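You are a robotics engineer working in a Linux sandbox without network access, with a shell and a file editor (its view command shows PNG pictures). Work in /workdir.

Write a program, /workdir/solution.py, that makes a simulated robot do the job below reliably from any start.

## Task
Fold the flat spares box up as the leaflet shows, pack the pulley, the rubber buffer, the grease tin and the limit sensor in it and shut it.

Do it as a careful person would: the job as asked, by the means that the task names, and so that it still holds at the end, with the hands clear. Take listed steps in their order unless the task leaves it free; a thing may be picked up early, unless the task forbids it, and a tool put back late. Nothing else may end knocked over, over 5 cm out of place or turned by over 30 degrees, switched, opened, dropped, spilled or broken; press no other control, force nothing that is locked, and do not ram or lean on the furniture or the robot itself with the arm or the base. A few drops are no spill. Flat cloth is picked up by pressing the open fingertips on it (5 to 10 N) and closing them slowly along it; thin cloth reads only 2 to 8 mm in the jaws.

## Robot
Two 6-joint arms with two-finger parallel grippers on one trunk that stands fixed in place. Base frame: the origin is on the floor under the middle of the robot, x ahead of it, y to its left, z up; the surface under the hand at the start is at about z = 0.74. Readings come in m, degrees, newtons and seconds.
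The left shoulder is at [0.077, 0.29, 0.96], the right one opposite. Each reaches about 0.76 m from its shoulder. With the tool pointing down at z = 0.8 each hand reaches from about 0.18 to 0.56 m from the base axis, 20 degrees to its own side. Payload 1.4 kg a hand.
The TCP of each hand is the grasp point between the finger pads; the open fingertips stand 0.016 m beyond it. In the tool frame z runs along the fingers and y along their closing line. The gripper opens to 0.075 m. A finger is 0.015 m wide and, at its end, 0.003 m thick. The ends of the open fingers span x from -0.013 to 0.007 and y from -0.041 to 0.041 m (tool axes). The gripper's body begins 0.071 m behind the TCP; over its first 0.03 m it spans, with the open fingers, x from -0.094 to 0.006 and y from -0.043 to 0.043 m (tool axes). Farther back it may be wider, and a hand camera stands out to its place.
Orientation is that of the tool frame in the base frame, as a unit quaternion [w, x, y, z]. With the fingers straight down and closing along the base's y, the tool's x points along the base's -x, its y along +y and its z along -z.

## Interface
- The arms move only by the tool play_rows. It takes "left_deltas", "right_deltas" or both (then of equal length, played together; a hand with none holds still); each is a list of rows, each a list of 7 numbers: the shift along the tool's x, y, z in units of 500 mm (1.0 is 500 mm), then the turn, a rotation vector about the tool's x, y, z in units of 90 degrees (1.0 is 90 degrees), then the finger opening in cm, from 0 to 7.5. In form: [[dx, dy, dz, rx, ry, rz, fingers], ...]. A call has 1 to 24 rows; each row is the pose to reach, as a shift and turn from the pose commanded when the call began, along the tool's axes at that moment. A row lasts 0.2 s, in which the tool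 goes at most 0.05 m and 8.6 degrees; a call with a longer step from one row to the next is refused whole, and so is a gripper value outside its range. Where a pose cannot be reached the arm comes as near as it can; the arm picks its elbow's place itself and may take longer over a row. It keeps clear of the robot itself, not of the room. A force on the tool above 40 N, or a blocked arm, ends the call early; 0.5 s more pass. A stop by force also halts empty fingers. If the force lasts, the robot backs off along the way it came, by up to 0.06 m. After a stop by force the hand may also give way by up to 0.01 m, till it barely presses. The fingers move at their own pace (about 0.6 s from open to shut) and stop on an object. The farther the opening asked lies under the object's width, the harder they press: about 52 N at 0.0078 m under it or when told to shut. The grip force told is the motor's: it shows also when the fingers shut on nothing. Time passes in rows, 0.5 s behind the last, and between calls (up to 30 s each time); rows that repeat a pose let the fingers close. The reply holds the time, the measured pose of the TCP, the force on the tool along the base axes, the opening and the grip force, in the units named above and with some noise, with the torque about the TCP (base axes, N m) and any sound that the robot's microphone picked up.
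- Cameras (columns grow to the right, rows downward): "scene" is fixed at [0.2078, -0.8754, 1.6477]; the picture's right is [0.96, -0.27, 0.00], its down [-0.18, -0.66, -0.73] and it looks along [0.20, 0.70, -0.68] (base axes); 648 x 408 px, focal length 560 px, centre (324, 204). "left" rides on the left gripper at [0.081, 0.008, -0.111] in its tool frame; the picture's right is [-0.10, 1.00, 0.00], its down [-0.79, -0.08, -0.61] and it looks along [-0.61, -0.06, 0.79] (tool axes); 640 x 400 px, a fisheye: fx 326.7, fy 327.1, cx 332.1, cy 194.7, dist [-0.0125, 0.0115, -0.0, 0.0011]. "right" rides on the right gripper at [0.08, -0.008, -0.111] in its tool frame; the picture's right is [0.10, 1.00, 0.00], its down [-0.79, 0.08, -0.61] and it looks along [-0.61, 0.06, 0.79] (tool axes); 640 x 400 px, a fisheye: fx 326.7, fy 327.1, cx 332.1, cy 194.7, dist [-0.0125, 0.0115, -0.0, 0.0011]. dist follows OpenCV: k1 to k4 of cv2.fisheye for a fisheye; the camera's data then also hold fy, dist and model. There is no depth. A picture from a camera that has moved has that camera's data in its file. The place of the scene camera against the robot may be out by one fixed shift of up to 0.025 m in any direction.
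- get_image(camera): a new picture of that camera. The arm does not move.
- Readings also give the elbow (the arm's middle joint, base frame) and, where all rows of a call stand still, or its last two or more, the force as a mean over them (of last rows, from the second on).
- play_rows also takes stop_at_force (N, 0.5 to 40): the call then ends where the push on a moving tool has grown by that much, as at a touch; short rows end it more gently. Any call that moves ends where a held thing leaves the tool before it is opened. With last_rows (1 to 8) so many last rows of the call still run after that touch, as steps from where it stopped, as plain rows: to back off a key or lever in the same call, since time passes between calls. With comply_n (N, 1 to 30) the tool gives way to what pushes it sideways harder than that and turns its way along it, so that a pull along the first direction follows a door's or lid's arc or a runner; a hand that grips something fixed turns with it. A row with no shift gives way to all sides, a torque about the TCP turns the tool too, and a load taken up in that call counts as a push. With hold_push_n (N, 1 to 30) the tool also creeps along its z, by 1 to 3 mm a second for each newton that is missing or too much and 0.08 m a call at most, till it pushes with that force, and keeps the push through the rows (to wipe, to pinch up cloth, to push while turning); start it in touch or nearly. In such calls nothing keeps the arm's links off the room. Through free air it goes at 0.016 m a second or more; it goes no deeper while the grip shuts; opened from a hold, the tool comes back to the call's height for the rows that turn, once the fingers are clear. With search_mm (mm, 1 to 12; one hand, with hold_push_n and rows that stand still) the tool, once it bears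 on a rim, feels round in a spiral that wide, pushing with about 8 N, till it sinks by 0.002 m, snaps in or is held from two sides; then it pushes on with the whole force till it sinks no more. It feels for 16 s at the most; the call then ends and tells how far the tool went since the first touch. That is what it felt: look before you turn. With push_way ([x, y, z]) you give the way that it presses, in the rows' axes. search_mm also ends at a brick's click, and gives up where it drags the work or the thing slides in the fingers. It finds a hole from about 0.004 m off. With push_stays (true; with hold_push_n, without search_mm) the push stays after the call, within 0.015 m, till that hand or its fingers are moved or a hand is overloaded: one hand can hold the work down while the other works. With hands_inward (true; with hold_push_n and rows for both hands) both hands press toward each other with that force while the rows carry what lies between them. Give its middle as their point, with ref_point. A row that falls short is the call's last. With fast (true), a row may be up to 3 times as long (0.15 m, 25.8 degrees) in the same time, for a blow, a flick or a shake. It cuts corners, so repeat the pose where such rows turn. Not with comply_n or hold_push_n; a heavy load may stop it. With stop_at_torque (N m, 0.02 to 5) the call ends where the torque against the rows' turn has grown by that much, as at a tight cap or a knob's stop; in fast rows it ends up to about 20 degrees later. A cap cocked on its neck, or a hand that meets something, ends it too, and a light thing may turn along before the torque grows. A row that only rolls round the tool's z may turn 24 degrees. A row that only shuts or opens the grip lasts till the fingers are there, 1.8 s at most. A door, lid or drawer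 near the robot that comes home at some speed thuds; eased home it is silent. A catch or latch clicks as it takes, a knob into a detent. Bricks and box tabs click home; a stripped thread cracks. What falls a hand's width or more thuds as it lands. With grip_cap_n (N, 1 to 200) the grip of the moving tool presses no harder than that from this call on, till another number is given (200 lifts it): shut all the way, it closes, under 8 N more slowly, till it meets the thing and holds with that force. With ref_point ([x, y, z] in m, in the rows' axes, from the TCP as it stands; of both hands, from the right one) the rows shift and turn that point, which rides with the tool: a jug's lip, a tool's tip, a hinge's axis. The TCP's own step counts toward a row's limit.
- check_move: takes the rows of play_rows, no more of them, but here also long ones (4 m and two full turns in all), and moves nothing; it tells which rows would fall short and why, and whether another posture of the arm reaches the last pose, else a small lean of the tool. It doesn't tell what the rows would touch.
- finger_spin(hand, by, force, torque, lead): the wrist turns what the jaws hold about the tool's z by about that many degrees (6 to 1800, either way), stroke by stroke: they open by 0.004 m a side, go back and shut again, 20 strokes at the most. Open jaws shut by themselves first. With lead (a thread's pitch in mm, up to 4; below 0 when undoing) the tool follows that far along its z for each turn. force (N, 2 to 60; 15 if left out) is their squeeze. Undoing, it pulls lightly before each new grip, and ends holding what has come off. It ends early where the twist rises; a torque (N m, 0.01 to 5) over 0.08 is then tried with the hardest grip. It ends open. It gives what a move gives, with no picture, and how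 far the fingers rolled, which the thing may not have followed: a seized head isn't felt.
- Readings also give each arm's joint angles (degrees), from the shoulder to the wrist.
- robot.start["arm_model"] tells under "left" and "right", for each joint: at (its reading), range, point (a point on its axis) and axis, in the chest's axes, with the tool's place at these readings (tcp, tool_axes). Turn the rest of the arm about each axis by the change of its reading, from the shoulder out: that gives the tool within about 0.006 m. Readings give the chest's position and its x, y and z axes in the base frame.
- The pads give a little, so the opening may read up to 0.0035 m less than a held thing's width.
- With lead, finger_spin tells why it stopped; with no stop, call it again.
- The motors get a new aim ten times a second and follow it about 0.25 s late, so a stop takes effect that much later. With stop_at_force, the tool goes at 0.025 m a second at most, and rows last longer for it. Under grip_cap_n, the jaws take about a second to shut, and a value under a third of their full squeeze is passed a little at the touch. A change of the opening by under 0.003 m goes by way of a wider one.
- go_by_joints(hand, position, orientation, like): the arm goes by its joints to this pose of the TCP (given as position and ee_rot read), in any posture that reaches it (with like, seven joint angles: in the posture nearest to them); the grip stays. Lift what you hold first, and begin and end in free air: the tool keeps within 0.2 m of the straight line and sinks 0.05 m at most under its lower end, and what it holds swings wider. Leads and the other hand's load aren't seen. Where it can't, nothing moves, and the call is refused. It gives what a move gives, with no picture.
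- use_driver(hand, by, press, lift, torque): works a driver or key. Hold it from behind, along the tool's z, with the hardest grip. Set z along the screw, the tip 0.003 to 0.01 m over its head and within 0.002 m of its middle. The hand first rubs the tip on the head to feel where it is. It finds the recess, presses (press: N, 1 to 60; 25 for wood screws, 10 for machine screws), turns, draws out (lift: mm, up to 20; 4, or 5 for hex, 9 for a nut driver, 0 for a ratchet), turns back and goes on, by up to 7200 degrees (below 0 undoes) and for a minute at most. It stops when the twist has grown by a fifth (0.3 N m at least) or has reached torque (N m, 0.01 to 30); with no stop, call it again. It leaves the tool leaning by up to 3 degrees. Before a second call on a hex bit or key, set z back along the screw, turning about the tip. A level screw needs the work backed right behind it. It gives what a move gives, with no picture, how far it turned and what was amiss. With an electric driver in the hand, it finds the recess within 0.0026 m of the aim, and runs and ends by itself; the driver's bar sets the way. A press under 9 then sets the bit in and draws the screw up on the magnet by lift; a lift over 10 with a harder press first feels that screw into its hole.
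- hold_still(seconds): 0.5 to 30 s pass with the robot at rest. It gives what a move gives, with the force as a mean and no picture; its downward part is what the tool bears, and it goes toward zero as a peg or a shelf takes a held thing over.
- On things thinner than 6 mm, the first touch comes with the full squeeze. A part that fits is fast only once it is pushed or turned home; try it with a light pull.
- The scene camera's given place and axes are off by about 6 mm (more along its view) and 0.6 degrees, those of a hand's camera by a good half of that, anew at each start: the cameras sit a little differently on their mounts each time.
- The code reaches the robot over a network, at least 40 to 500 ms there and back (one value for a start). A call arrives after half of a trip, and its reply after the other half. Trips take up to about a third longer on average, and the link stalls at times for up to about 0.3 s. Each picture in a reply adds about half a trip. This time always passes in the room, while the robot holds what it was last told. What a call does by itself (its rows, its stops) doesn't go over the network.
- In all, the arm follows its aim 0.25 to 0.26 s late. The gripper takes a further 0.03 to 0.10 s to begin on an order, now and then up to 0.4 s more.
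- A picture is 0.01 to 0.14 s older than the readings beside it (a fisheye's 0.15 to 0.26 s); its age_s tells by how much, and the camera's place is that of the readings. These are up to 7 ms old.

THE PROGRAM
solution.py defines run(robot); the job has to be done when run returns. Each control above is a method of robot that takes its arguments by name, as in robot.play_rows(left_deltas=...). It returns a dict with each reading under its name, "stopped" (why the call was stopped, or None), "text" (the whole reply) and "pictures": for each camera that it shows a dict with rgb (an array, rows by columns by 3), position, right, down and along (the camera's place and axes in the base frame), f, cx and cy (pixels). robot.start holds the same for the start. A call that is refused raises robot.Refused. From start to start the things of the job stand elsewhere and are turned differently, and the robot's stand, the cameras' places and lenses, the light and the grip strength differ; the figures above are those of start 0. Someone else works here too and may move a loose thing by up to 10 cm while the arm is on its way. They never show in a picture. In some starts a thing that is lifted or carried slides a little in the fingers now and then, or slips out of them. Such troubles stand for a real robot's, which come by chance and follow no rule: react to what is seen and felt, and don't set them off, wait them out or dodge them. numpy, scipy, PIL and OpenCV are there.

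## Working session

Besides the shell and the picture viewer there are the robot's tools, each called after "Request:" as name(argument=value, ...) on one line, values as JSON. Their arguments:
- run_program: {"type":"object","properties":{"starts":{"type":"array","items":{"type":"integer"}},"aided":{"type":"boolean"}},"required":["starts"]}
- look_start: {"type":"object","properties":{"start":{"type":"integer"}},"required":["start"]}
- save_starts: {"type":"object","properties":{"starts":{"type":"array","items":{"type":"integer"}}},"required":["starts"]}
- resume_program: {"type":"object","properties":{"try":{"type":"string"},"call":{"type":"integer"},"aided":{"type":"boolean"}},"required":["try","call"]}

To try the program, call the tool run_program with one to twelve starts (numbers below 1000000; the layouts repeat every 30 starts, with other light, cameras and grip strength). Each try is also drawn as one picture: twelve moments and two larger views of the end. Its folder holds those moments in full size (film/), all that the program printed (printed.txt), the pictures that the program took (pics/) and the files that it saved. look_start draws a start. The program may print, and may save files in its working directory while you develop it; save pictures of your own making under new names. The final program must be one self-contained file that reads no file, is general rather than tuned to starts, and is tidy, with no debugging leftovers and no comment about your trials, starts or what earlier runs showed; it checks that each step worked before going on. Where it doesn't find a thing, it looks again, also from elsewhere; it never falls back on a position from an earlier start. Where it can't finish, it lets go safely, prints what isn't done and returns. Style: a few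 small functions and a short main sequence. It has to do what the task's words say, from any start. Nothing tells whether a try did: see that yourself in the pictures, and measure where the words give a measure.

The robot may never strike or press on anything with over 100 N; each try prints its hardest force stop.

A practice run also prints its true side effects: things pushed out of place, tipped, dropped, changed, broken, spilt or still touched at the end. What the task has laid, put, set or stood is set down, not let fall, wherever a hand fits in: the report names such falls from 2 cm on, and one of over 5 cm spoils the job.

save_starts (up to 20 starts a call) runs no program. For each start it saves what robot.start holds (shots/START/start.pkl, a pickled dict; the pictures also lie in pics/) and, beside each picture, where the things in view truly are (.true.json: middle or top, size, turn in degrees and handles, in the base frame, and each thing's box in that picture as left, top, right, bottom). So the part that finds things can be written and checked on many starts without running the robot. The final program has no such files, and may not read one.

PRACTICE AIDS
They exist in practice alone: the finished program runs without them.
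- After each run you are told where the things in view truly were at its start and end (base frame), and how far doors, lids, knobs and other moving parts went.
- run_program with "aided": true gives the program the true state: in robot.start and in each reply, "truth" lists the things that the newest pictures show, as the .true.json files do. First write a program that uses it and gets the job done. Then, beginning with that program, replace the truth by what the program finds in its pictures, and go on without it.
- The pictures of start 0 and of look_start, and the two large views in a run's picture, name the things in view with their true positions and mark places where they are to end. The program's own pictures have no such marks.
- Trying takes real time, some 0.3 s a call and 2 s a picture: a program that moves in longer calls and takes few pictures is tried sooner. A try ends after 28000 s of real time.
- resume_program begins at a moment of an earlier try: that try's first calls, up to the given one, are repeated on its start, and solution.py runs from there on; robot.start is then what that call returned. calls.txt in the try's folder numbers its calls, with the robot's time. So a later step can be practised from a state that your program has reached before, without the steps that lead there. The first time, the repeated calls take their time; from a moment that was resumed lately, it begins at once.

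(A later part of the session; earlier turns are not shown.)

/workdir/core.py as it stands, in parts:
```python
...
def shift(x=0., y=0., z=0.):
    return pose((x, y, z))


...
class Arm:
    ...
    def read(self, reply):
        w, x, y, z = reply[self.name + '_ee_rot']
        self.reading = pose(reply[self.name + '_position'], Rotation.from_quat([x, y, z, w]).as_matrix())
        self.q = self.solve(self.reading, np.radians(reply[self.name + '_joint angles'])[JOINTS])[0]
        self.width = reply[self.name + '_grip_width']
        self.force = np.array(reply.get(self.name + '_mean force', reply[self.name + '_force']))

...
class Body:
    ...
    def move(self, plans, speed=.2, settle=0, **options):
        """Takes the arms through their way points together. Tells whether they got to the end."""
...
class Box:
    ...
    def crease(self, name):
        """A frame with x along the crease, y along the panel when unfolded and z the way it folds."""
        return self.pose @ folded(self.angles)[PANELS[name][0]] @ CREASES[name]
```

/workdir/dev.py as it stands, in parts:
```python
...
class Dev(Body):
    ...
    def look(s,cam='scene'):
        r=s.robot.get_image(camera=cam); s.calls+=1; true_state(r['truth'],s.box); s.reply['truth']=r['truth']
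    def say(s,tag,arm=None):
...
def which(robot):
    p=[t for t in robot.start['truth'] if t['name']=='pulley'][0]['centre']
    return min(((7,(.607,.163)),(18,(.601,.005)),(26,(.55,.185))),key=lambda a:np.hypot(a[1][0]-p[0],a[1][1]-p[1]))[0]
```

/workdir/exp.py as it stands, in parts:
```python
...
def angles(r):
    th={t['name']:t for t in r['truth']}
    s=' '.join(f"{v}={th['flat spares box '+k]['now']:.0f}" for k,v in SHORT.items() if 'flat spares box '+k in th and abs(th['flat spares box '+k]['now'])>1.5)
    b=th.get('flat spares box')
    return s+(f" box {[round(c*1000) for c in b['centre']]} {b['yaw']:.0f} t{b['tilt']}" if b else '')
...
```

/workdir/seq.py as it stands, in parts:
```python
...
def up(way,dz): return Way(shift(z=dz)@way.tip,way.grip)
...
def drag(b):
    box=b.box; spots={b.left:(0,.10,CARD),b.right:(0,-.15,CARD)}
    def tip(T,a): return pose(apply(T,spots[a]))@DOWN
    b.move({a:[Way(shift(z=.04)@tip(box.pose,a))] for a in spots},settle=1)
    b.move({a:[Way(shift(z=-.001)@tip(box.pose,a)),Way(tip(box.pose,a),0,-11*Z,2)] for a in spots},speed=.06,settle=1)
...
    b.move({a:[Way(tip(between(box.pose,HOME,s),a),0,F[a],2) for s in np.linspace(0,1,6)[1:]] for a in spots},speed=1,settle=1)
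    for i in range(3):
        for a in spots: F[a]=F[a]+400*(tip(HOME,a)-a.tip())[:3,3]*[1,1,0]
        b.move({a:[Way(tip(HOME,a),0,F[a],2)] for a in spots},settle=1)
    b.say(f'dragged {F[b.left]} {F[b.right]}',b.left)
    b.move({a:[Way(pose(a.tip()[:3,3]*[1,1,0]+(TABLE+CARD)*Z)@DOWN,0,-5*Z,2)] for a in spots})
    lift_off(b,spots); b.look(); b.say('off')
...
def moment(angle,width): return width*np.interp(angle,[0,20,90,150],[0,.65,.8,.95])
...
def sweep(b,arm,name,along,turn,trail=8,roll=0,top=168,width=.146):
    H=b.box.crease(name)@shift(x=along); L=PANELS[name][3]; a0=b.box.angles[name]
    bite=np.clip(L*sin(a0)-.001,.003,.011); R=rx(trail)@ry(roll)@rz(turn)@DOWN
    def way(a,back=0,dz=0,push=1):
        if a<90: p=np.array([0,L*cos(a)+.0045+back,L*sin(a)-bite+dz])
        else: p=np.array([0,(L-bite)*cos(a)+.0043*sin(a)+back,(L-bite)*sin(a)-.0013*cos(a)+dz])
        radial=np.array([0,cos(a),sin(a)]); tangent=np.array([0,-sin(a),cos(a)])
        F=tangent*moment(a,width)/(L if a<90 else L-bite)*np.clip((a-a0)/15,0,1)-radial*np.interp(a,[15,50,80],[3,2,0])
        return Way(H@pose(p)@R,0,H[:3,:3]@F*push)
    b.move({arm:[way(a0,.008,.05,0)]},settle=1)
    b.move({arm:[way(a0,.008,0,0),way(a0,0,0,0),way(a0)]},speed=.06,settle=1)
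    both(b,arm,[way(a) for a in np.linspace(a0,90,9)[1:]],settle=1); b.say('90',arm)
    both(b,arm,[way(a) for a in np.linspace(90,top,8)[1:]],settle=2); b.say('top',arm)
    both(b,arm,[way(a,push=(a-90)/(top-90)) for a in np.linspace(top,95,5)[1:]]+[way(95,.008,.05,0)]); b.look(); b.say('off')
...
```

Request:
run_program(starts=[26,7], aided=true)

```text
start 26: the program ran to its end; ended at 80 s after 51 calls; force stops 0; side effects: spares box is still touched; picture: runs/017_start26/film.png
truly, at the start (base frame, m): flat spares box middle [0.351, 0.028, 0.741], turned 170.0 degrees; pulley middle [0.55, 0.185, 0.749], turned 179.0 degrees; flat spares box inside top [0.351, 0.027, 0.743], turned 170.0 degrees; rubber buffer middle [0.567, -0.119, 0.749], turned -114.0 degrees; grease tin middle [0.558, 0.03, 0.749], turned -34.0 degrees; limit sensor middle [0.595, 0.126, 0.748], turned 98.0 degrees; flat spares box back wall middle [0.333, -0.07, 0.741], turned to -0.0 degrees (shut 90.0, open 0.0); flat spares box lid middle [0.316, -0.164, 0.741], turned to 0.0 degrees (shut 90.0, open 0.0); flat spares box right lid wing middle [0.232, -0.152, 0.741], turned to 0.0 degrees (shut 90.0, open 0.0); flat spares box right back ear middle [0.24, -0.053, 0.741], turned to 0.0 degrees (shut 90.0, open 0.0); flat spares box left lid wing middle [0.399, -0.182, 0.741], turned to 0.0 degrees (shut 90.0, open 0.0); flat spares box left back ear middle [0.427, -0.086, 0.741], turned to 0.0 degrees (shut 90.0, open 0.0); flat spares box inner wall middle [0.378, 0.18, 0.741], turned to 0.0 degrees (shut 90.0, open 0.0); flat spares box wall top middle [0.373, 0.154, 0.741], turned to -0.0 degrees (shut 90.0, open 0.0); flat spares box right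 front ear middle [0.276, 0.146, 0.741], turned to -0.0 degrees (shut 90.0, open 0.0); flat spares box lid flap middle [0.3, -0.253, 0.741], turned to 0.0 degrees (shut 90.0, open 0.0)
truly, at the end (base frame, m): flat spares box middle [0.338, 0.034, 0.741], turned 173.0 degrees; pulley middle [0.55, 0.185, 0.749], turned 179.0 degrees; flat spares box inside top [0.338, 0.032, 0.743], turned 173.0 degrees; rubber buffer middle [0.567, -0.119, 0.749], turned -114.0 degrees; grease tin middle [0.558, 0.03, 0.749], turned -34.0 degrees; limit sensor middle [0.595, 0.126, 0.748], turned 98.0 degrees; flat spares box back wall middle [0.325, -0.066, 0.741], turned to 0.2 degrees (shut 90.0, open 0.0); flat spares box right side middle [0.243, 0.045, 0.741], turned to 0.1 degrees (shut 90.0, open 0.0); flat spares box right back ear middle [0.231, -0.054, 0.742], turned to 0.1 degrees (shut 90.0, open 0.0); flat spares box right front ear middle [0.256, 0.147, 0.742], turned to 0.0 degrees (shut 90.0, open 0.0); flat spares box left side middle [0.432, 0.022, 0.742], turned to 0.2 degrees (shut 90.0, open 0.0); flat spares box left back ear middle [0.42, -0.077, 0.742], turned to 0.1 degrees (shut 90.0, open 0.0); flat spares box front wall middle [0.35, 0.133, 0.742], turned to -0.0 degrees (shut 90.0, open 0.0); flat spares box lid middle [0.314, -0.16, 0.742], turned to -0.2 degrees (shut 90.0, open 0.0); flat spares box wall top middle [0.354, 0.16, 0.742], turned to 0.2 degrees (shut 90.0, open 0.0); flat spares box right lid wing middle [0.229, -0.153, 0.742], turned to 0.0 degrees (shut 90.0, open 0.0)
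truly, parts that move: flat spares box back wall turns from 90 (shut) to 0 (open) degrees: -0 at the start, -0.1 to 0.2 on the way, 0.2 at the end; flat spares box lid turns from 90 (shut) to 0 (open) degrees: 0 at the start, -0.2 to 0.1 on the way, -0.2 at the end; flat spares box right lid wing turns from 90 (shut) to 0 (open) degrees: 0 at the start, 0 to 0 on the way, 0 at the end; flat spares box right back ear turns from 90 (shut) to 0 (open) degrees: 0 at the start, 0 to 0.1 on the way, 0.1 at the end; flat spares box left lid wing turns from 90 (shut) to 0 (open) degrees: 0 at the start, 0 to 0 on the way, 0 at the end; flat spares box left back ear turns from 90 (shut) to 0 (open) degrees: 0 at the start, 0 to 0.1 on the way, 0.1 at the end; flat spares box inner wall turns from 90 (shut) to 0 (open) degrees: 0 at the start, 0 to 0 on the way, -0 at the end; flat spares box wall top turns from 90 (shut) to 0 (open) degrees: -0 at the start, -0 to 0.3 on the way, 0.2 at the end

start 7: the program ran to its end; ended at 95 s after 51 calls; force stops 0; side effects: spares box is still touched; picture: runs/017_start7/film.png
truly, at the start (base frame, m): flat spares box middle [0.352, 0.1, 0.741], turned 174.0 degrees; pulley middle [0.607, 0.163, 0.749], turned -166.0 degrees; flat spares box inside top [0.352, 0.099, 0.743], turned 174.0 degrees; rubber buffer middle [0.526, 0.173, 0.749], turned -25.0 degrees; grease tin middle [0.549, -0.06, 0.749], turned 99.0 degrees; limit sensor middle [0.546, -0.153, 0.748], turned -179.0 degrees; flat spares box front wall middle [0.362, 0.2, 0.741], turned to -0.0 degrees (shut 90.0, open 0.0); flat spares box wall top middle [0.365, 0.227, 0.741], turned to -0.0 degrees (shut 90.0, open 0.0); flat spares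 box inner wall middle [0.367, 0.253, 0.741], turned to 0.0 degrees (shut 90.0, open 0.0); flat spares box left front ear middle [0.457, 0.193, 0.741], turned to -0.0 degrees (shut 90.0, open 0.0); flat spares box right front ear middle [0.268, 0.212, 0.741], turned to -0.0 degrees (shut 90.0, open 0.0); flat spares box left side middle [0.446, 0.091, 0.741], turned to -0.0 degrees (shut 90.0, open 0.0); flat spares box right side middle [0.257, 0.11, 0.741], turned to -0.0 degrees (shut 90.0, open 0.0); white guide roller middle [0.375, 0.39, 0.746], turned -90.0 degrees; white guide roller middle [0.45, 0.39, 0.746], turned -90.0 degrees; flat spares box back wall middle [0.342, 0.0, 0.741], turned to -0.0 degrees (shut 90.0, open 0.0)
truly, at the end (base frame, m): flat spares box middle [0.354, 0.051, 0.741], turned 175.0 degrees; pulley middle [0.607, 0.163, 0.749], turned -166.0 degrees; flat spares box inside top [0.354, 0.05, 0.743], turned 175.0 degrees; rubber buffer middle [0.473, 0.233, 0.749], turned -16.0 degrees; grease tin middle [0.549, -0.06, 0.749], turned 99.0 degrees; limit sensor middle [0.546, -0.153, 0.748], turned -179.0 degrees; flat spares box back wall middle [0.345, -0.048, 0.742], turned to 0.3 degrees (shut 90.0, open 0.0); flat spares box right side middle [0.26, 0.06, 0.741], turned to 0.1 degrees (shut 90.0, open 0.0); flat spares box right back ear middle [0.251, -0.039, 0.742], turned to 0.4 degrees (shut 90.0, open 0.0); flat spares box right front ear middle [0.269, 0.162, 0.742], turned to 0.0 degrees (shut 90.0, open 0.0); flat spares box left side middle [0.449, 0.043, 0.742], turned to 1.9 degrees (shut 90.0, open 0.0); flat spares box left back ear middle [0.44, -0.057, 0.742], turned to 0.1 degrees (shut 90.0, open 0.0); flat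 spares box front wall middle [0.364, 0.151, 0.742], turned to 0.2 degrees (shut 90.0, open 0.0); flat spares box lid middle [0.336, -0.143, 0.742], turned to -0.3 degrees (shut 90.0, open 0.0); flat spares box wall top middle [0.366, 0.178, 0.742], turned to 0.0 degrees (shut 90.0, open 0.0); flat spares box right lid wing middle [0.251, -0.138, 0.742], turned to 0.1 degrees (shut 90.0, open 0.0)
truly, parts that move: flat spares box front wall turns from 90 (shut) to 0 (open) degrees: -0 at the start, -0 to 0.2 on the way, 0.2 at the end; flat spares box wall top turns from 90 (shut) to 0 (open) degrees: -0 at the start, -0 to -0 on the way, 0 at the end; flat spares box inner wall turns from 90 (shut) to 0 (open) degrees: 0 at the start, 0 to 0 on the way, 0 at the end; flat spares box left front ear turns from 90 (shut) to 0 (open) degrees: -0 at the start, -0 to -0 on the way, 0 at the end; flat spares box right front ear turns from 90 (shut) to 0 (open) degrees: -0 at the start, -0 to -0 on the way, 0 at the end; flat spares box left side turns from 90 (shut) to 0 (open) degrees: -0 at the start, -0 to 1.9 on the way, 1.9 at the end; flat spares box right side turns from 90 (shut) to 0 (open) degrees: -0 at the start, -0 to 1.1 on the way, 0.1 at the end; flat spares box back wall turns from 90 (shut) to 0 (open) degrees: -0 at the start, -0 to 0.3 on the way, 0.3 at the end
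```

```bash
cd /workdir && for s in 26 7; do echo == $s; cut -c1-160 runs/017_start$s/out.txt | head -50; done
```

```text
== 26
7 dragged [-6.9 2.3 -7.0] [0.7 0.9 -7.0] [-5.3 103.5 -0.1] w0.0 F[0.6 -0.7 9.1]  B[336.0 32.0] -6.2 
10 off   B[336.0 32.0] -6.2 
14 hold [-12.4 -36.6 -4.1] w0.0 F[-2.3 -3.0 27.3]  B[336.0 31.9] -6.2 
17 in [118.3 22.3 -2.9] w0.0 F[0.7 6.7 10.9]  B[336.0 32.1] -6.2 
18 up [101.2 18.6 20.8] w0.0 F[10.5 -3.3 -2.4]  B[336.0 32.1] -6.2 
20 off   B[336.0 32.1] -6.2 
23 in [116.6 20.0 -3.1] w0.0 F[3.8 4.0 12.0]  B[336.0 32.1] -6.2 
24 up [100.4 18.9 20.8] w0.0 F[11.0 -3.2 -3.5]  B[336.0 32.1] -6.2 
26 off   B[336.0 32.1] -6.2 
29 in [116.9 19.8 -3.1] w0.0 F[8.2 0.7 13.4]  B[336.0 32.1] -6.2 
30 up [100.2 18.6 19.6] w0.0 F[12.5 -4.0 -3.2]  B[336.1 32.1] -6.1 
32 off   B[336.1 32.1] -6.1 
36 in [-116.9 25.5 -0.9] w0.0 F[-6.5 -2.1 1.2]  B[336.3 32.4] -6.3 
37 up [-89.7 21.2 28.1] w0.0 F[0.5 -2.1 -4.7]  B[336.5 32.4] -6.3 
39 off   B[336.5 32.5] -6.3 
42 in [-116.7 24.1 -0.2] w0.0 F[-8.7 1.9 0.2]  B[336.9 32.8] -6.5 
43 up [-87.0 20.8 29.1] w0.0 F[-2.4 0.5 -1.8]  B[337.1 32.9] -6.7 
45 off   B[337.2 33.0] -6.7 
48 in [-116.8 25.7 -0.6] w0.0 F[-11.3 4.0 -0.4]  B[337.7 33.3] -6.9 
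49 up [-85.5 21.4 28.7] w0.0 F[-1.2 -1.3 -3.7]  B[337.8 33.7] -7.1 
51 off   B[337.8 33.7] -7.1 
== 7
7 dragged [0.0 -0.9 -7.0] [-0.5 -1.0 -7.0] [-12.0 83.7 -0.4] w0.0 F[-5.3 2.5 2.3]  B[351.0 49.2] -3.6 
10 off   B[351.0 49.2] -3.6 
14 hold [-12.6 -36.8 -3.5] w0.0 F[-0.5 -0.7 22.8]  B[351.0 49.2] -3.6 
17 in [117.4 20.3 -3.5] w0.0 F[-0.8 4.8 10.5]  B[351.0 49.3] -3.6 
18 up [95.3 18.6 20.6] w0.0 F[8.7 -4.1 -2.0]  B[351.1 49.3] -3.6 
20 off   B[351.1 49.3] -3.6 
23 in [118.5 19.4 -3.2] w0.0 F[6.9 1.5 9.4]  B[351.1 49.3] -3.6 
24 up [95.8 18.4 20.4] w0.0 F[9.4 -2.7 -1.3]  B[351.3 49.3] -3.7 
26 off   B[351.2 49.3] -3.7 
29 in [118.2 19.1 -3.5] w0.0 F[5.1 4.3 12.7]  B[351.4 49.3] -3.6 
30 up [98.5 16.9 19.8] w0.0 F[10.2 -2.7 -4.2] FS=2 B[351.5 49.3] -3.6 
32 off  FS=2 B[351.5 49.3] -3.6 
36 in [-117.1 23.5 -1.2] w0.0 F[-11.5 1.8 2.4] FS=2 B[351.7 49.5] -3.8 
37 up [-89.1 20.6 28.6] w0.0 F[-2.4 0.1 -2.7] FS=2 B[351.7 49.6] -3.8 
39 off  FS=2 B[351.7 49.6] -3.8 
42 in [-116.9 23.5 -0.6] w0.0 F[-6.7 -2.0 -0.1] FS=2 B[352.6 50.1] -4.3 
43 up [-89.1 21.5 26.8] w0.0 F[-0.5 -2.2 -3.9] FS=2 B[352.9 50.4] -4.4 
45 off  FS=2 B[352.9 50.5] -4.4 
48 in [-116.3 22.9 -1.4] w0.0 F[-6.0 -4.6 -2.3] FS=2 B[354.0 51.3] -5.1 
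49 up [-86.9 20.3 27.6] w0.0 F[-1.0 -1.0 -3.7] FS=2 B[354.4 51.3] -5.3 
51 off  FS=2 B[354.3 51.3] -5.3 
```

```bash
cd /workdir && python3 - <<'EOF'
s=open('seq.py').read()
s=s.replace("-7*Z,2)] for a in spots},speed=.06","-11*Z,2)] for a in spots},speed=.06").replace("F={a:-7*Z for a in spots}","F={a:-11*Z for a in spots}")
a=s.index('def pry'); e=s.index('def sweep')
s=s[:a]+'''def pry(b,arm,name,along,turn,lead=4,roll=0,cap=10,press=16,top=38,gap=.008):
    H=b.box.crease('wall top' if name=='inner wall' else name)@shift(x=along); L=PANELS[name][3]+(.0069 if name=='inner wall' else 0)
    w=min(.075,L+.028)
    def way(z=0,force=0,grip=w,rows=1):
        return Way(H@shift(0,L+gap,-CARD/2+z)@rx(-lead)@shift(y=-w/2)@ry(roll)@rz(turn)@DOWN,grip,-force*Z,rows)
    b.move({arm:[way(.04)]},settle=1,grip_cap_n=cap)
    b.move({arm:[way(0),way(0,press,rows=2)]},speed=.06,settle=1)
    b.move({arm:[way(0,press,0)]},settle=6)
    w=arm.width; now=inv(H)@arm.tip(); tag=f'{name} lead {lead} cap {cap} w-L={1000*(w-L):.1f} y={1000*(now[1,3]+w/2-L):.1f} tilt={np.degrees(np.arcsin(-now[1,2])):.1f} Fz={arm.force[2]:.0f}'
    if w>L-.012:
        pivot=H@shift(0,L-w-.001,CARD/2); start=H@shift(0,L-w/2,0)@rx(-np.degrees(CARD/w))@ry(roll)@rz(turn)@DOWN
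        b.move({arm:[Way(pivot@rx(a)@inv(pivot)@start,0,-(press-4)*Z) for a in np.linspace(0,top,6)[1:]]},settle=1)
    b.say(tag+f' then w-L={1000*(arm.width-L):.1f}')
    T=arm.way.tip; w=min(.075,arm.width+.014)
    b.move({arm:[Way(T,w,arm.way.force),Way(T,w,rows=2),Way(T@shift(z=-.03),w),Way(shift(z=.05)@T@shift(z=-.03),w)]},grip_cap_n=200); b.look()
'''+s[e:]
open('seq.py','w').write(s)
EOF
cat > solution.py <<'EOF'
import sys; sys.path.insert(0,'/workdir')
from seq import *
def run(robot):
    st=which(robot); b=Dev(robot,st); b.look()
    drag(b)
    b.move({b.left:[up(b.left.way,.03)],b.right:[Way(shift(.3,-.25,.86)@DOWN)]})
    for arm,name,along,turn in ((b.left,'far side',-.02,0),(b.left,'near side',.02,180),(b.left,'inner wall',0,0),(b.right,'far wing',.015,180),(b.right,'near wing',-.015,0),(b.right,'flap',0,180)):
        if name=='far wing': b.move({b.left:[Way(shift(.3,.25,.86)@DOWN)]})
        for lead in (4,5.5,2.5):
            pry(b,arm,name,along,turn,lead)
            if b.box.angles[name]>4: break
    b.say('end')
EOF
```

```text
(no output)
```

Request:
run_program(starts=[26,7], aided=true)

```text
start 26: the program ran to its end; ended at 230 s after 96 calls; force stops 3, the hardest at 59 N; side effects: none; picture: runs/018_start26/film.png
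truly, at the start (base frame, m): flat spares box middle [0.351, 0.028, 0.741], turned 170.0 degrees; pulley middle [0.55, 0.185, 0.749], turned 179.0 degrees; flat spares box inside top [0.351, 0.027, 0.743], turned 170.0 degrees; rubber buffer middle [0.567, -0.119, 0.749], turned -114.0 degrees; grease tin middle [0.558, 0.03, 0.749], turned -34.0 degrees; limit sensor middle [0.595, 0.126, 0.748], turned 98.0 degrees; flat spares box back wall middle [0.333, -0.07, 0.741], turned to -0.0 degrees (shut 90.0, open 0.0); flat spares box lid middle [0.316, -0.164, 0.741], turned to 0.0 degrees (shut 90.0, open 0.0); flat spares box right lid wing middle [0.232, -0.152, 0.741], turned to 0.0 degrees (shut 90.0, open 0.0); flat spares box right back ear middle [0.24, -0.053, 0.741], turned to 0.0 degrees (shut 90.0, open 0.0); flat spares box left lid wing middle [0.399, -0.182, 0.741], turned to 0.0 degrees (shut 90.0, open 0.0); flat spares box left back ear middle [0.427, -0.086, 0.741], turned to 0.0 degrees (shut 90.0, open 0.0); flat spares box inner wall middle [0.378, 0.18, 0.741], turned to 0.0 degrees (shut 90.0, open 0.0); flat spares box wall top middle [0.373, 0.154, 0.741], turned to -0.0 degrees (shut 90.0, open 0.0); flat spares box right front ear middle [0.276, 0.146, 0.741], turned to -0.0 degrees (shut 90.0, open 0.0); flat spares box lid flap middle [0.3, -0.253, 0.741], turned to 0.0 degrees (shut 90.0, open 0.0)
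truly, at the end (base frame, m): flat spares box middle [0.328, 0.023, 0.742], turned 175.0 degrees; pulley middle [0.55, 0.185, 0.749], turned 179.0 degrees; flat spares box inside top [0.328, 0.021, 0.743], turned 175.0 degrees; rubber buffer middle [0.567, -0.119, 0.749], turned -114.0 degrees; grease tin middle [0.558, 0.03, 0.749], turned -34.0 degrees; limit sensor middle [0.595, 0.126, 0.748], turned 98.0 degrees; flat spares box lid flap middle [0.306, -0.262, 0.742], turned to 0.3 degrees (shut 90.0, open 0.0); flat spares box lid middle [0.313, -0.172, 0.741], turned to 0.1 degrees (shut 90.0, open 0.0); flat spares box left lid wing middle [0.397, -0.182, 0.746], turned to 14.1 degrees (shut 90.0, open 0.0); flat spares box inner wall middle [0.34, 0.176, 0.745], turned to 9.5 degrees (shut 90.0, open 0.0); flat spares box right lid wing middle [0.228, -0.168, 0.742], turned to 0.1 degrees (shut 90.0, open 0.0); flat spares box wall top middle [0.338, 0.149, 0.742], turned to -0.5 degrees (shut 90.0, open 0.0); flat spares box right front ear middle [0.241, 0.132, 0.742], turned to 0.1 degrees (shut 90.0, open 0.0); flat spares box front wall middle [0.336, 0.123, 0.742], turned to -0.2 degrees (shut 90.0, open 0.0); white guide roller middle [0.375, 0.39, 0.746], turned -90.0 degrees; flat spares box back wall middle [0.32, -0.077, 0.742], turned to -0.0 degrees (shut 90.0, open 0.0)
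truly, parts that move: flat spares box back wall turns from 90 (shut) to 0 (open) degrees: -0 at the start, -0.1 to 0.8 on the way, -0 at the end; flat spares box lid turns from 90 (shut) to 0 (open) degrees: 0 at the start, -0.1 to 0.1 on the way, 0.1 at the end; flat spares box right lid wing turns from 90 (shut) to 0 (open) degrees: 0 at the start, 0 to 0.2 on the way, 0.1 at the end; flat spares box right back ear turns from 90 (shut) to 0 (open) degrees: 0 at the start, 0 to 0.2 on the way, 0.2 at the end; flat spares box left lid wing turns from 90 (shut) to 0 (open) degrees: 0 at the start, 0 to 38.8 on the way, 14.1 at the end; flat spares box left back ear turns from 90 (shut) to 0 (open) degrees: 0 at the start, 0 to 0.1 on the way, 0.1 at the end; flat spares box inner wall turns from 90 (shut) to 0 (open) degrees: 0 at the start, 0 to 29.9 on the way, 9.5 at the end; flat spares box wall top turns from 90 (shut) to 0 (open) degrees: -0 at the start, -0.5 to 6.7 on the way, -0.5 at the end

start 7: the program ran to its end; ended at 226 s after 78 calls; force stops 1, the hardest at 40 N; side effects: none; picture: runs/018_start7/film.png
truly, at the start (base frame, m): flat spares box middle [0.352, 0.1, 0.741], turned 174.0 degrees; pulley middle [0.607, 0.163, 0.749], turned -166.0 degrees; flat spares box inside top [0.352, 0.099, 0.743], turned 174.0 degrees; rubber buffer middle [0.526, 0.173, 0.749], turned -25.0 degrees; grease tin middle [0.549, -0.06, 0.749], turned 99.0 degrees; limit sensor middle [0.546, -0.153, 0.748], turned -179.0 degrees; flat spares box front wall middle [0.362, 0.2, 0.741], turned to -0.0 degrees (shut 90.0, open 0.0); flat spares box wall top middle [0.365, 0.227, 0.741], turned to -0.0 degrees (shut 90.0, open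 0.0); flat spares box inner wall middle [0.367, 0.253, 0.741], turned to 0.0 degrees (shut 90.0, open 0.0); flat spares box left front ear middle [0.457, 0.193, 0.741], turned to -0.0 degrees (shut 90.0, open 0.0); flat spares box right front ear middle [0.268, 0.212, 0.741], turned to -0.0 degrees (shut 90.0, open 0.0); flat spares box left side middle [0.446, 0.091, 0.741], turned to -0.0 degrees (shut 90.0, open 0.0); flat spares box right side middle [0.257, 0.11, 0.741], turned to -0.0 degrees (shut 90.0, open 0.0); white guide roller middle [0.375, 0.39, 0.746], turned -90.0 degrees; white guide roller middle [0.45, 0.39, 0.746], turned -90.0 degrees; flat spares box back wall middle [0.342, 0.0, 0.741], turned to -0.0 degrees (shut 90.0, open 0.0)
truly, at the end (base frame, m): flat spares box middle [0.334, 0.054, 0.742], turned -179.0 degrees; pulley middle [0.607, 0.163, 0.749], turned -166.0 degrees; flat spares box inside top [0.334, 0.053, 0.743], turned -179.0 degrees; rubber buffer middle [0.526, 0.173, 0.749], turned -25.0 degrees; grease tin middle [0.549, -0.06, 0.749], turned 99.0 degrees; limit sensor middle [0.546, -0.153, 0.748], turned -179.0 degrees; flat spares box lid flap middle [0.339, -0.231, 0.744], turned to 6.5 degrees (shut 90.0, open 0.0); flat spares box lid middle [0.338, -0.141, 0.742], turned to -0.2 degrees (shut 90.0, open 0.0); flat spares box inner wall middle [0.331, 0.208, 0.747], turned to 6.6 degrees (shut 90.0, open 0.0); flat spares box left lid wing middle [0.422, -0.142, 0.746], turned to 13.9 degrees (shut 90.0, open 0.0); flat spares box right lid wing middle [0.253, -0.146, 0.742], turned to 0.1 degrees (shut 90.0, open 0.0); flat spares box wall top middle [0.331, 0.182, 0.742], turned to 5.2 degrees (shut 90.0,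 open 0.0); flat spares box front wall middle [0.332, 0.155, 0.742], turned to -0.0 degrees (shut 90.0, open 0.0); flat spares box right front ear middle [0.237, 0.155, 0.745], turned to 0.3 degrees (shut 90.0, open 0.0); flat spares box back wall middle [0.336, -0.046, 0.742], turned to 0.1 degrees (shut 90.0, open 0.0); white guide roller middle [0.375, 0.39, 0.746], turned -90.0 degrees
truly, parts that move: flat spares box front wall turns from 90 (shut) to 0 (open) degrees: -0 at the start, -0.1 to 0.3 on the way, -0 at the end; flat spares box wall top turns from 90 (shut) to 0 (open) degrees: -0 at the start, -0 to 22 on the way, 5.2 at the end; flat spares box inner wall turns from 90 (shut) to 0 (open) degrees: 0 at the start, -0.2 to 24.9 on the way, 6.6 at the end; flat spares box left front ear turns from 90 (shut) to 0 (open) degrees: -0 at the start, -0 to 0.1 on the way, -0 at the end; flat spares box right front ear turns from 90 (shut) to 0 (open) degrees: -0 at the start, -0 to 0.3 on the way, 0.3 at the end; flat spares box left side turns from 90 (shut) to 0 (open) degrees: -0 at the start, -0 to 5.3 on the way, 5.3 at the end; flat spares box right side turns from 90 (shut) to 0 (open) degrees: -0 at the start, -0 to 8.9 on the way, 8.9 at the end; flat spares box back wall turns from 90 (shut) to 0 (open) degrees: -0 at the start, -0.2 to 0.1 on the way, 0.1 at the end
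```

```bash
cd /workdir && for s in 26 7; do echo == $s; cut -c1-190 runs/018_start$s/out.txt | head -30; done
```

```text
== 26
7 dragged [-14.2 2.9 -11.0] [1.3 2.0 -11.0] [-9.3 103.7 -1.7] w0.0 F[7.4 -0.4 17.6]  B[340.1 30.6] -6.1 
10 off   B[337.8 31.0] -5.3 
15 far side lead 4 cap 10 w-L=3.8 y=-0.1 tilt=3.4 Fz=14 then w-L=-29.5   B[336.4 32.6] -7.7 
21 far side lead 5.5 cap 10 w-L=-6.9 y=-2.7 tilt=4.3 Fz=13 then w-L=-29.2  FS=3 B[336.5 34.0] -9.2 t2
27 near side lead 4 cap 10 w-L=5.9 y=4.2 tilt=2.4 Fz=10 then w-L=-16.2  FS=5 B[337.3 34.3] -7.4 
   ! 28 left hand out of reach, approached as far as the arm can: row 5 (row 5: joint 4 at its end (1 is at the shoulder); short by 0.01 m and 0.0 degrees)
   ! 31 left hand out of reach, approached as far as the arm can: row 6 (row 6: the arm would meet the robot's body; short by 0.007 m and 2.0 degrees)
   ! 31 stopped in row 6 (left hand): the force on the tool passed its limit at 53 N (the readings are from after the stop); the commanded pose is now the measured one
33 near side lead 5.5 cap 10 w-L=-0.8 y=4.7 tilt=2.9 Fz=5 then w-L=-40.2  FS=5 B[340.7 28.9] -6.9  MISS left 0.015
   ! 34 left hand out of reach, approached as far as the arm can: row 6 (row 6: joint 4 at its end (1 is at the shoulder); short by 0.026 m and 0.0 degrees)
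   ! 37 stopped in row 6 (left hand): the force on the tool passed its limit at 50 N (the readings are from after the stop); the commanded pose is now the measured one
39 near side lead 2.5 cap 10 w-L=9.1 y=2.9 tilt=1.5 Fz=10 then w-L=-11.8  FS=5 B[339.9 30.3] -5.3 
   ! 40 left hand out of reach, approached as far as the arm can: row 5 (row 5: joint 4 at its end (1 is at the shoulder); short by 0.025 m and 0.0 degrees)
   ! 43 stopped in row 5 (left hand): the force on the tool passed its limit at 59 N (the readings are from after the stop); the commanded pose is now the measured one
45 inner wall lead 4 cap 10 w-L=-0.5 y=5.0 tilt=2.0 Fz=6 then w-L=-29.8  FS=5 B[347.8 22.5] -6.6  MISS left 0.021
51 inner wall lead 5.5 cap 10 w-L=-9.2 y=2.3 tilt=2.8 Fz=10 then w-L=-13.3  FS=5 top=7 inner=30 B[344.8 24.1] -8.0 
58 far wing lead 4 cap 10 w-L=2.6 y=-2.1 tilt=3.7 Fz=11 then w-L=-15.4  inner=10 Fwing=4 B[337.2 23.4] -6.4 
64 far wing lead 5.5 cap 10 w-L=-2.1 y=-1.7 tilt=4.5 Fz=9 then w-L=-4.1  inner=10 Fwing=39 B[327.8 22.5] -4.6 
   ! 68 right hand out of reach, approached as far as the arm can: row 5 (row 5: the arm would meet the robot's body; short by 0.005 m and 1.0 degrees)
69 near wing lead 4 cap 10 w-L=-39.2 y=-26.8 tilt=4.2 Fz=0 then w-L=-39.2  inner=10 Fwing=14 B[327.9 22.7] -4.5 
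   ! 73 right hand out of reach, approached as far as the arm can: row 6 (row 6: the arm would meet the robot's body; short by 0.005 m and 2.0 degrees)
74 near wing lead 5.5 cap 10 w-L=-39.2 y=-30.4 tilt=6.7 Fz=0 then w-L=-39.2  inner=10 Fwing=14 B[327.9 22.7] -4.5 
79 near wing lead 2.5 cap 10 w-L=-39.2 y=-32.7 tilt=4.2 Fz=0 then w-L=-39.2  inner=10 Fwing=14 B[327.9 22.7] -4.5 
84 flap lead 4 cap 10 w-L=-38.5 y=-15.2 tilt=-0.1 Fz=1 then w-L=-38.5  inner=10 Fwing=14 B[327.9 22.7] -4.5 
89 flap lead 5.5 cap 10 w-L=-38.5 y=-14.5 tilt=1.3 Fz=2 then w-L=-38.5  inner=10 Fwing=14 B[327.9 22.7] -4.5 
94 flap lead 2.5 cap 10 w-L=-38.5 y=-16.3 tilt=-1.2 Fz=2 then w-L=-38.5  inner=10 Fwing=14 B[328.0 22.6] -4.5 
96 end  inner=10 Fwing=14 B[327.9 22.7] -4.5 
== 7
7 dragged [1.8 2.4 -11.0] [-0.1 -1.9 -11.0] [0.0 84.3 -1.3] w0.0 F[0.2 -6.2 6.5]  B[344.2 44.9] -0.6 
10 off   B[344.2 44.9] -0.6 
15 far side lead 4 cap 10 w-L=3.8 y=-0.4 tilt=3.2 Fz=14 then w-L=-11.5  FS=5 B[340.2 46.5] -2.8 
21 near side lead 4 cap 10 w-L=1.8 y=2.4 tilt=2.1 Fz=8 then w-L=-33.8  FS=5 B[342.1 46.3] -1.7 
   ! 22 left hand out of reach, approached as far as the arm can: row 6 (row 6: joint 4 at its end (1 is at the shoulder); short by 0.007 m and 0.0 degrees)
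   ! 26 stopped in row 1 (left hand): the force on the tool passed its limit at 40 N (the readings are from after the stop); the commanded pose is now the measured one
27 near side lead 5.5 cap 10 w-L=0.9 y=6.5 tilt=3.0 Fz=23 then w-L=-20.3  FS=5 NS=8 B[349.4 45.6] -0.3 
   ! 28 left hand out of reach, approached as far as the arm can: row 6 (row 6: joint 4 at its end (1 is at the shoulder); short by 0.008 m and 0.0 degrees)
33 inner wall lead 4 cap 10 w-L=5.1 y=7.9 tilt=2.1 Fz=28 then w-L=-0.5  FS=5 NS=9 top=22 inner=25 B[347.6 53.7] -0.1 
40 far wing lead 4 cap 10 w-L=7.5 y=-2.0 tilt=3.5 Fz=10 then w-L=-13.3  top=5 inner=6 B[335.9 48.9] 1.3 
46 far wing lead 5.5 cap 10 w-L=-2.1 y=-4.0 tilt=4.1 Fz=9 then w-L=-3.5  top=5 inner=6 Fwing=36 B[324.3 47.6] 2.7 
52 near wing lead 4 cap 10 w-L=-5.7 y=2.4 tilt=2.0 Fz=4 then w-L=-29.9  top=5 inner=6 Fwing=14 B[334.3 47.3] 1.3 
58 near wing lead 5.5 cap 10 w-L=-9.8 y=3.3 tilt=2.9 Fz=5 then w-L=-34.0  top=5 inner=6 Fwing=14 B[340.5 44.9] -1.0 
64 near wing lead 2.5 cap 10 w-L=-1.1 y=1.5 tilt=1.0 Fz=7 then w-L=-22.5  top=5 inner=6 Fwing=14 B[345.4 47.5] -1.0 
70 flap lead 4 cap 10 w-L=2.0 y=1.7 tilt=2.8 Fz=7 then w-L=-30.1  top=5 inner=6 Fwing=14 B[341.6 53.7] -0.2 
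76 flap lead 5.5 cap 10 w-L=-8.0 y=-1.7 tilt=3.2 Fz=7 then w-L=-24.9  top=5 inner=7 flap=4 Fwing=14 B[335.4 53.6] 1.0 
78 end  top=5 inner=7 flap=6 Fwing=14 B[333.7 54.4] 1.2 
```

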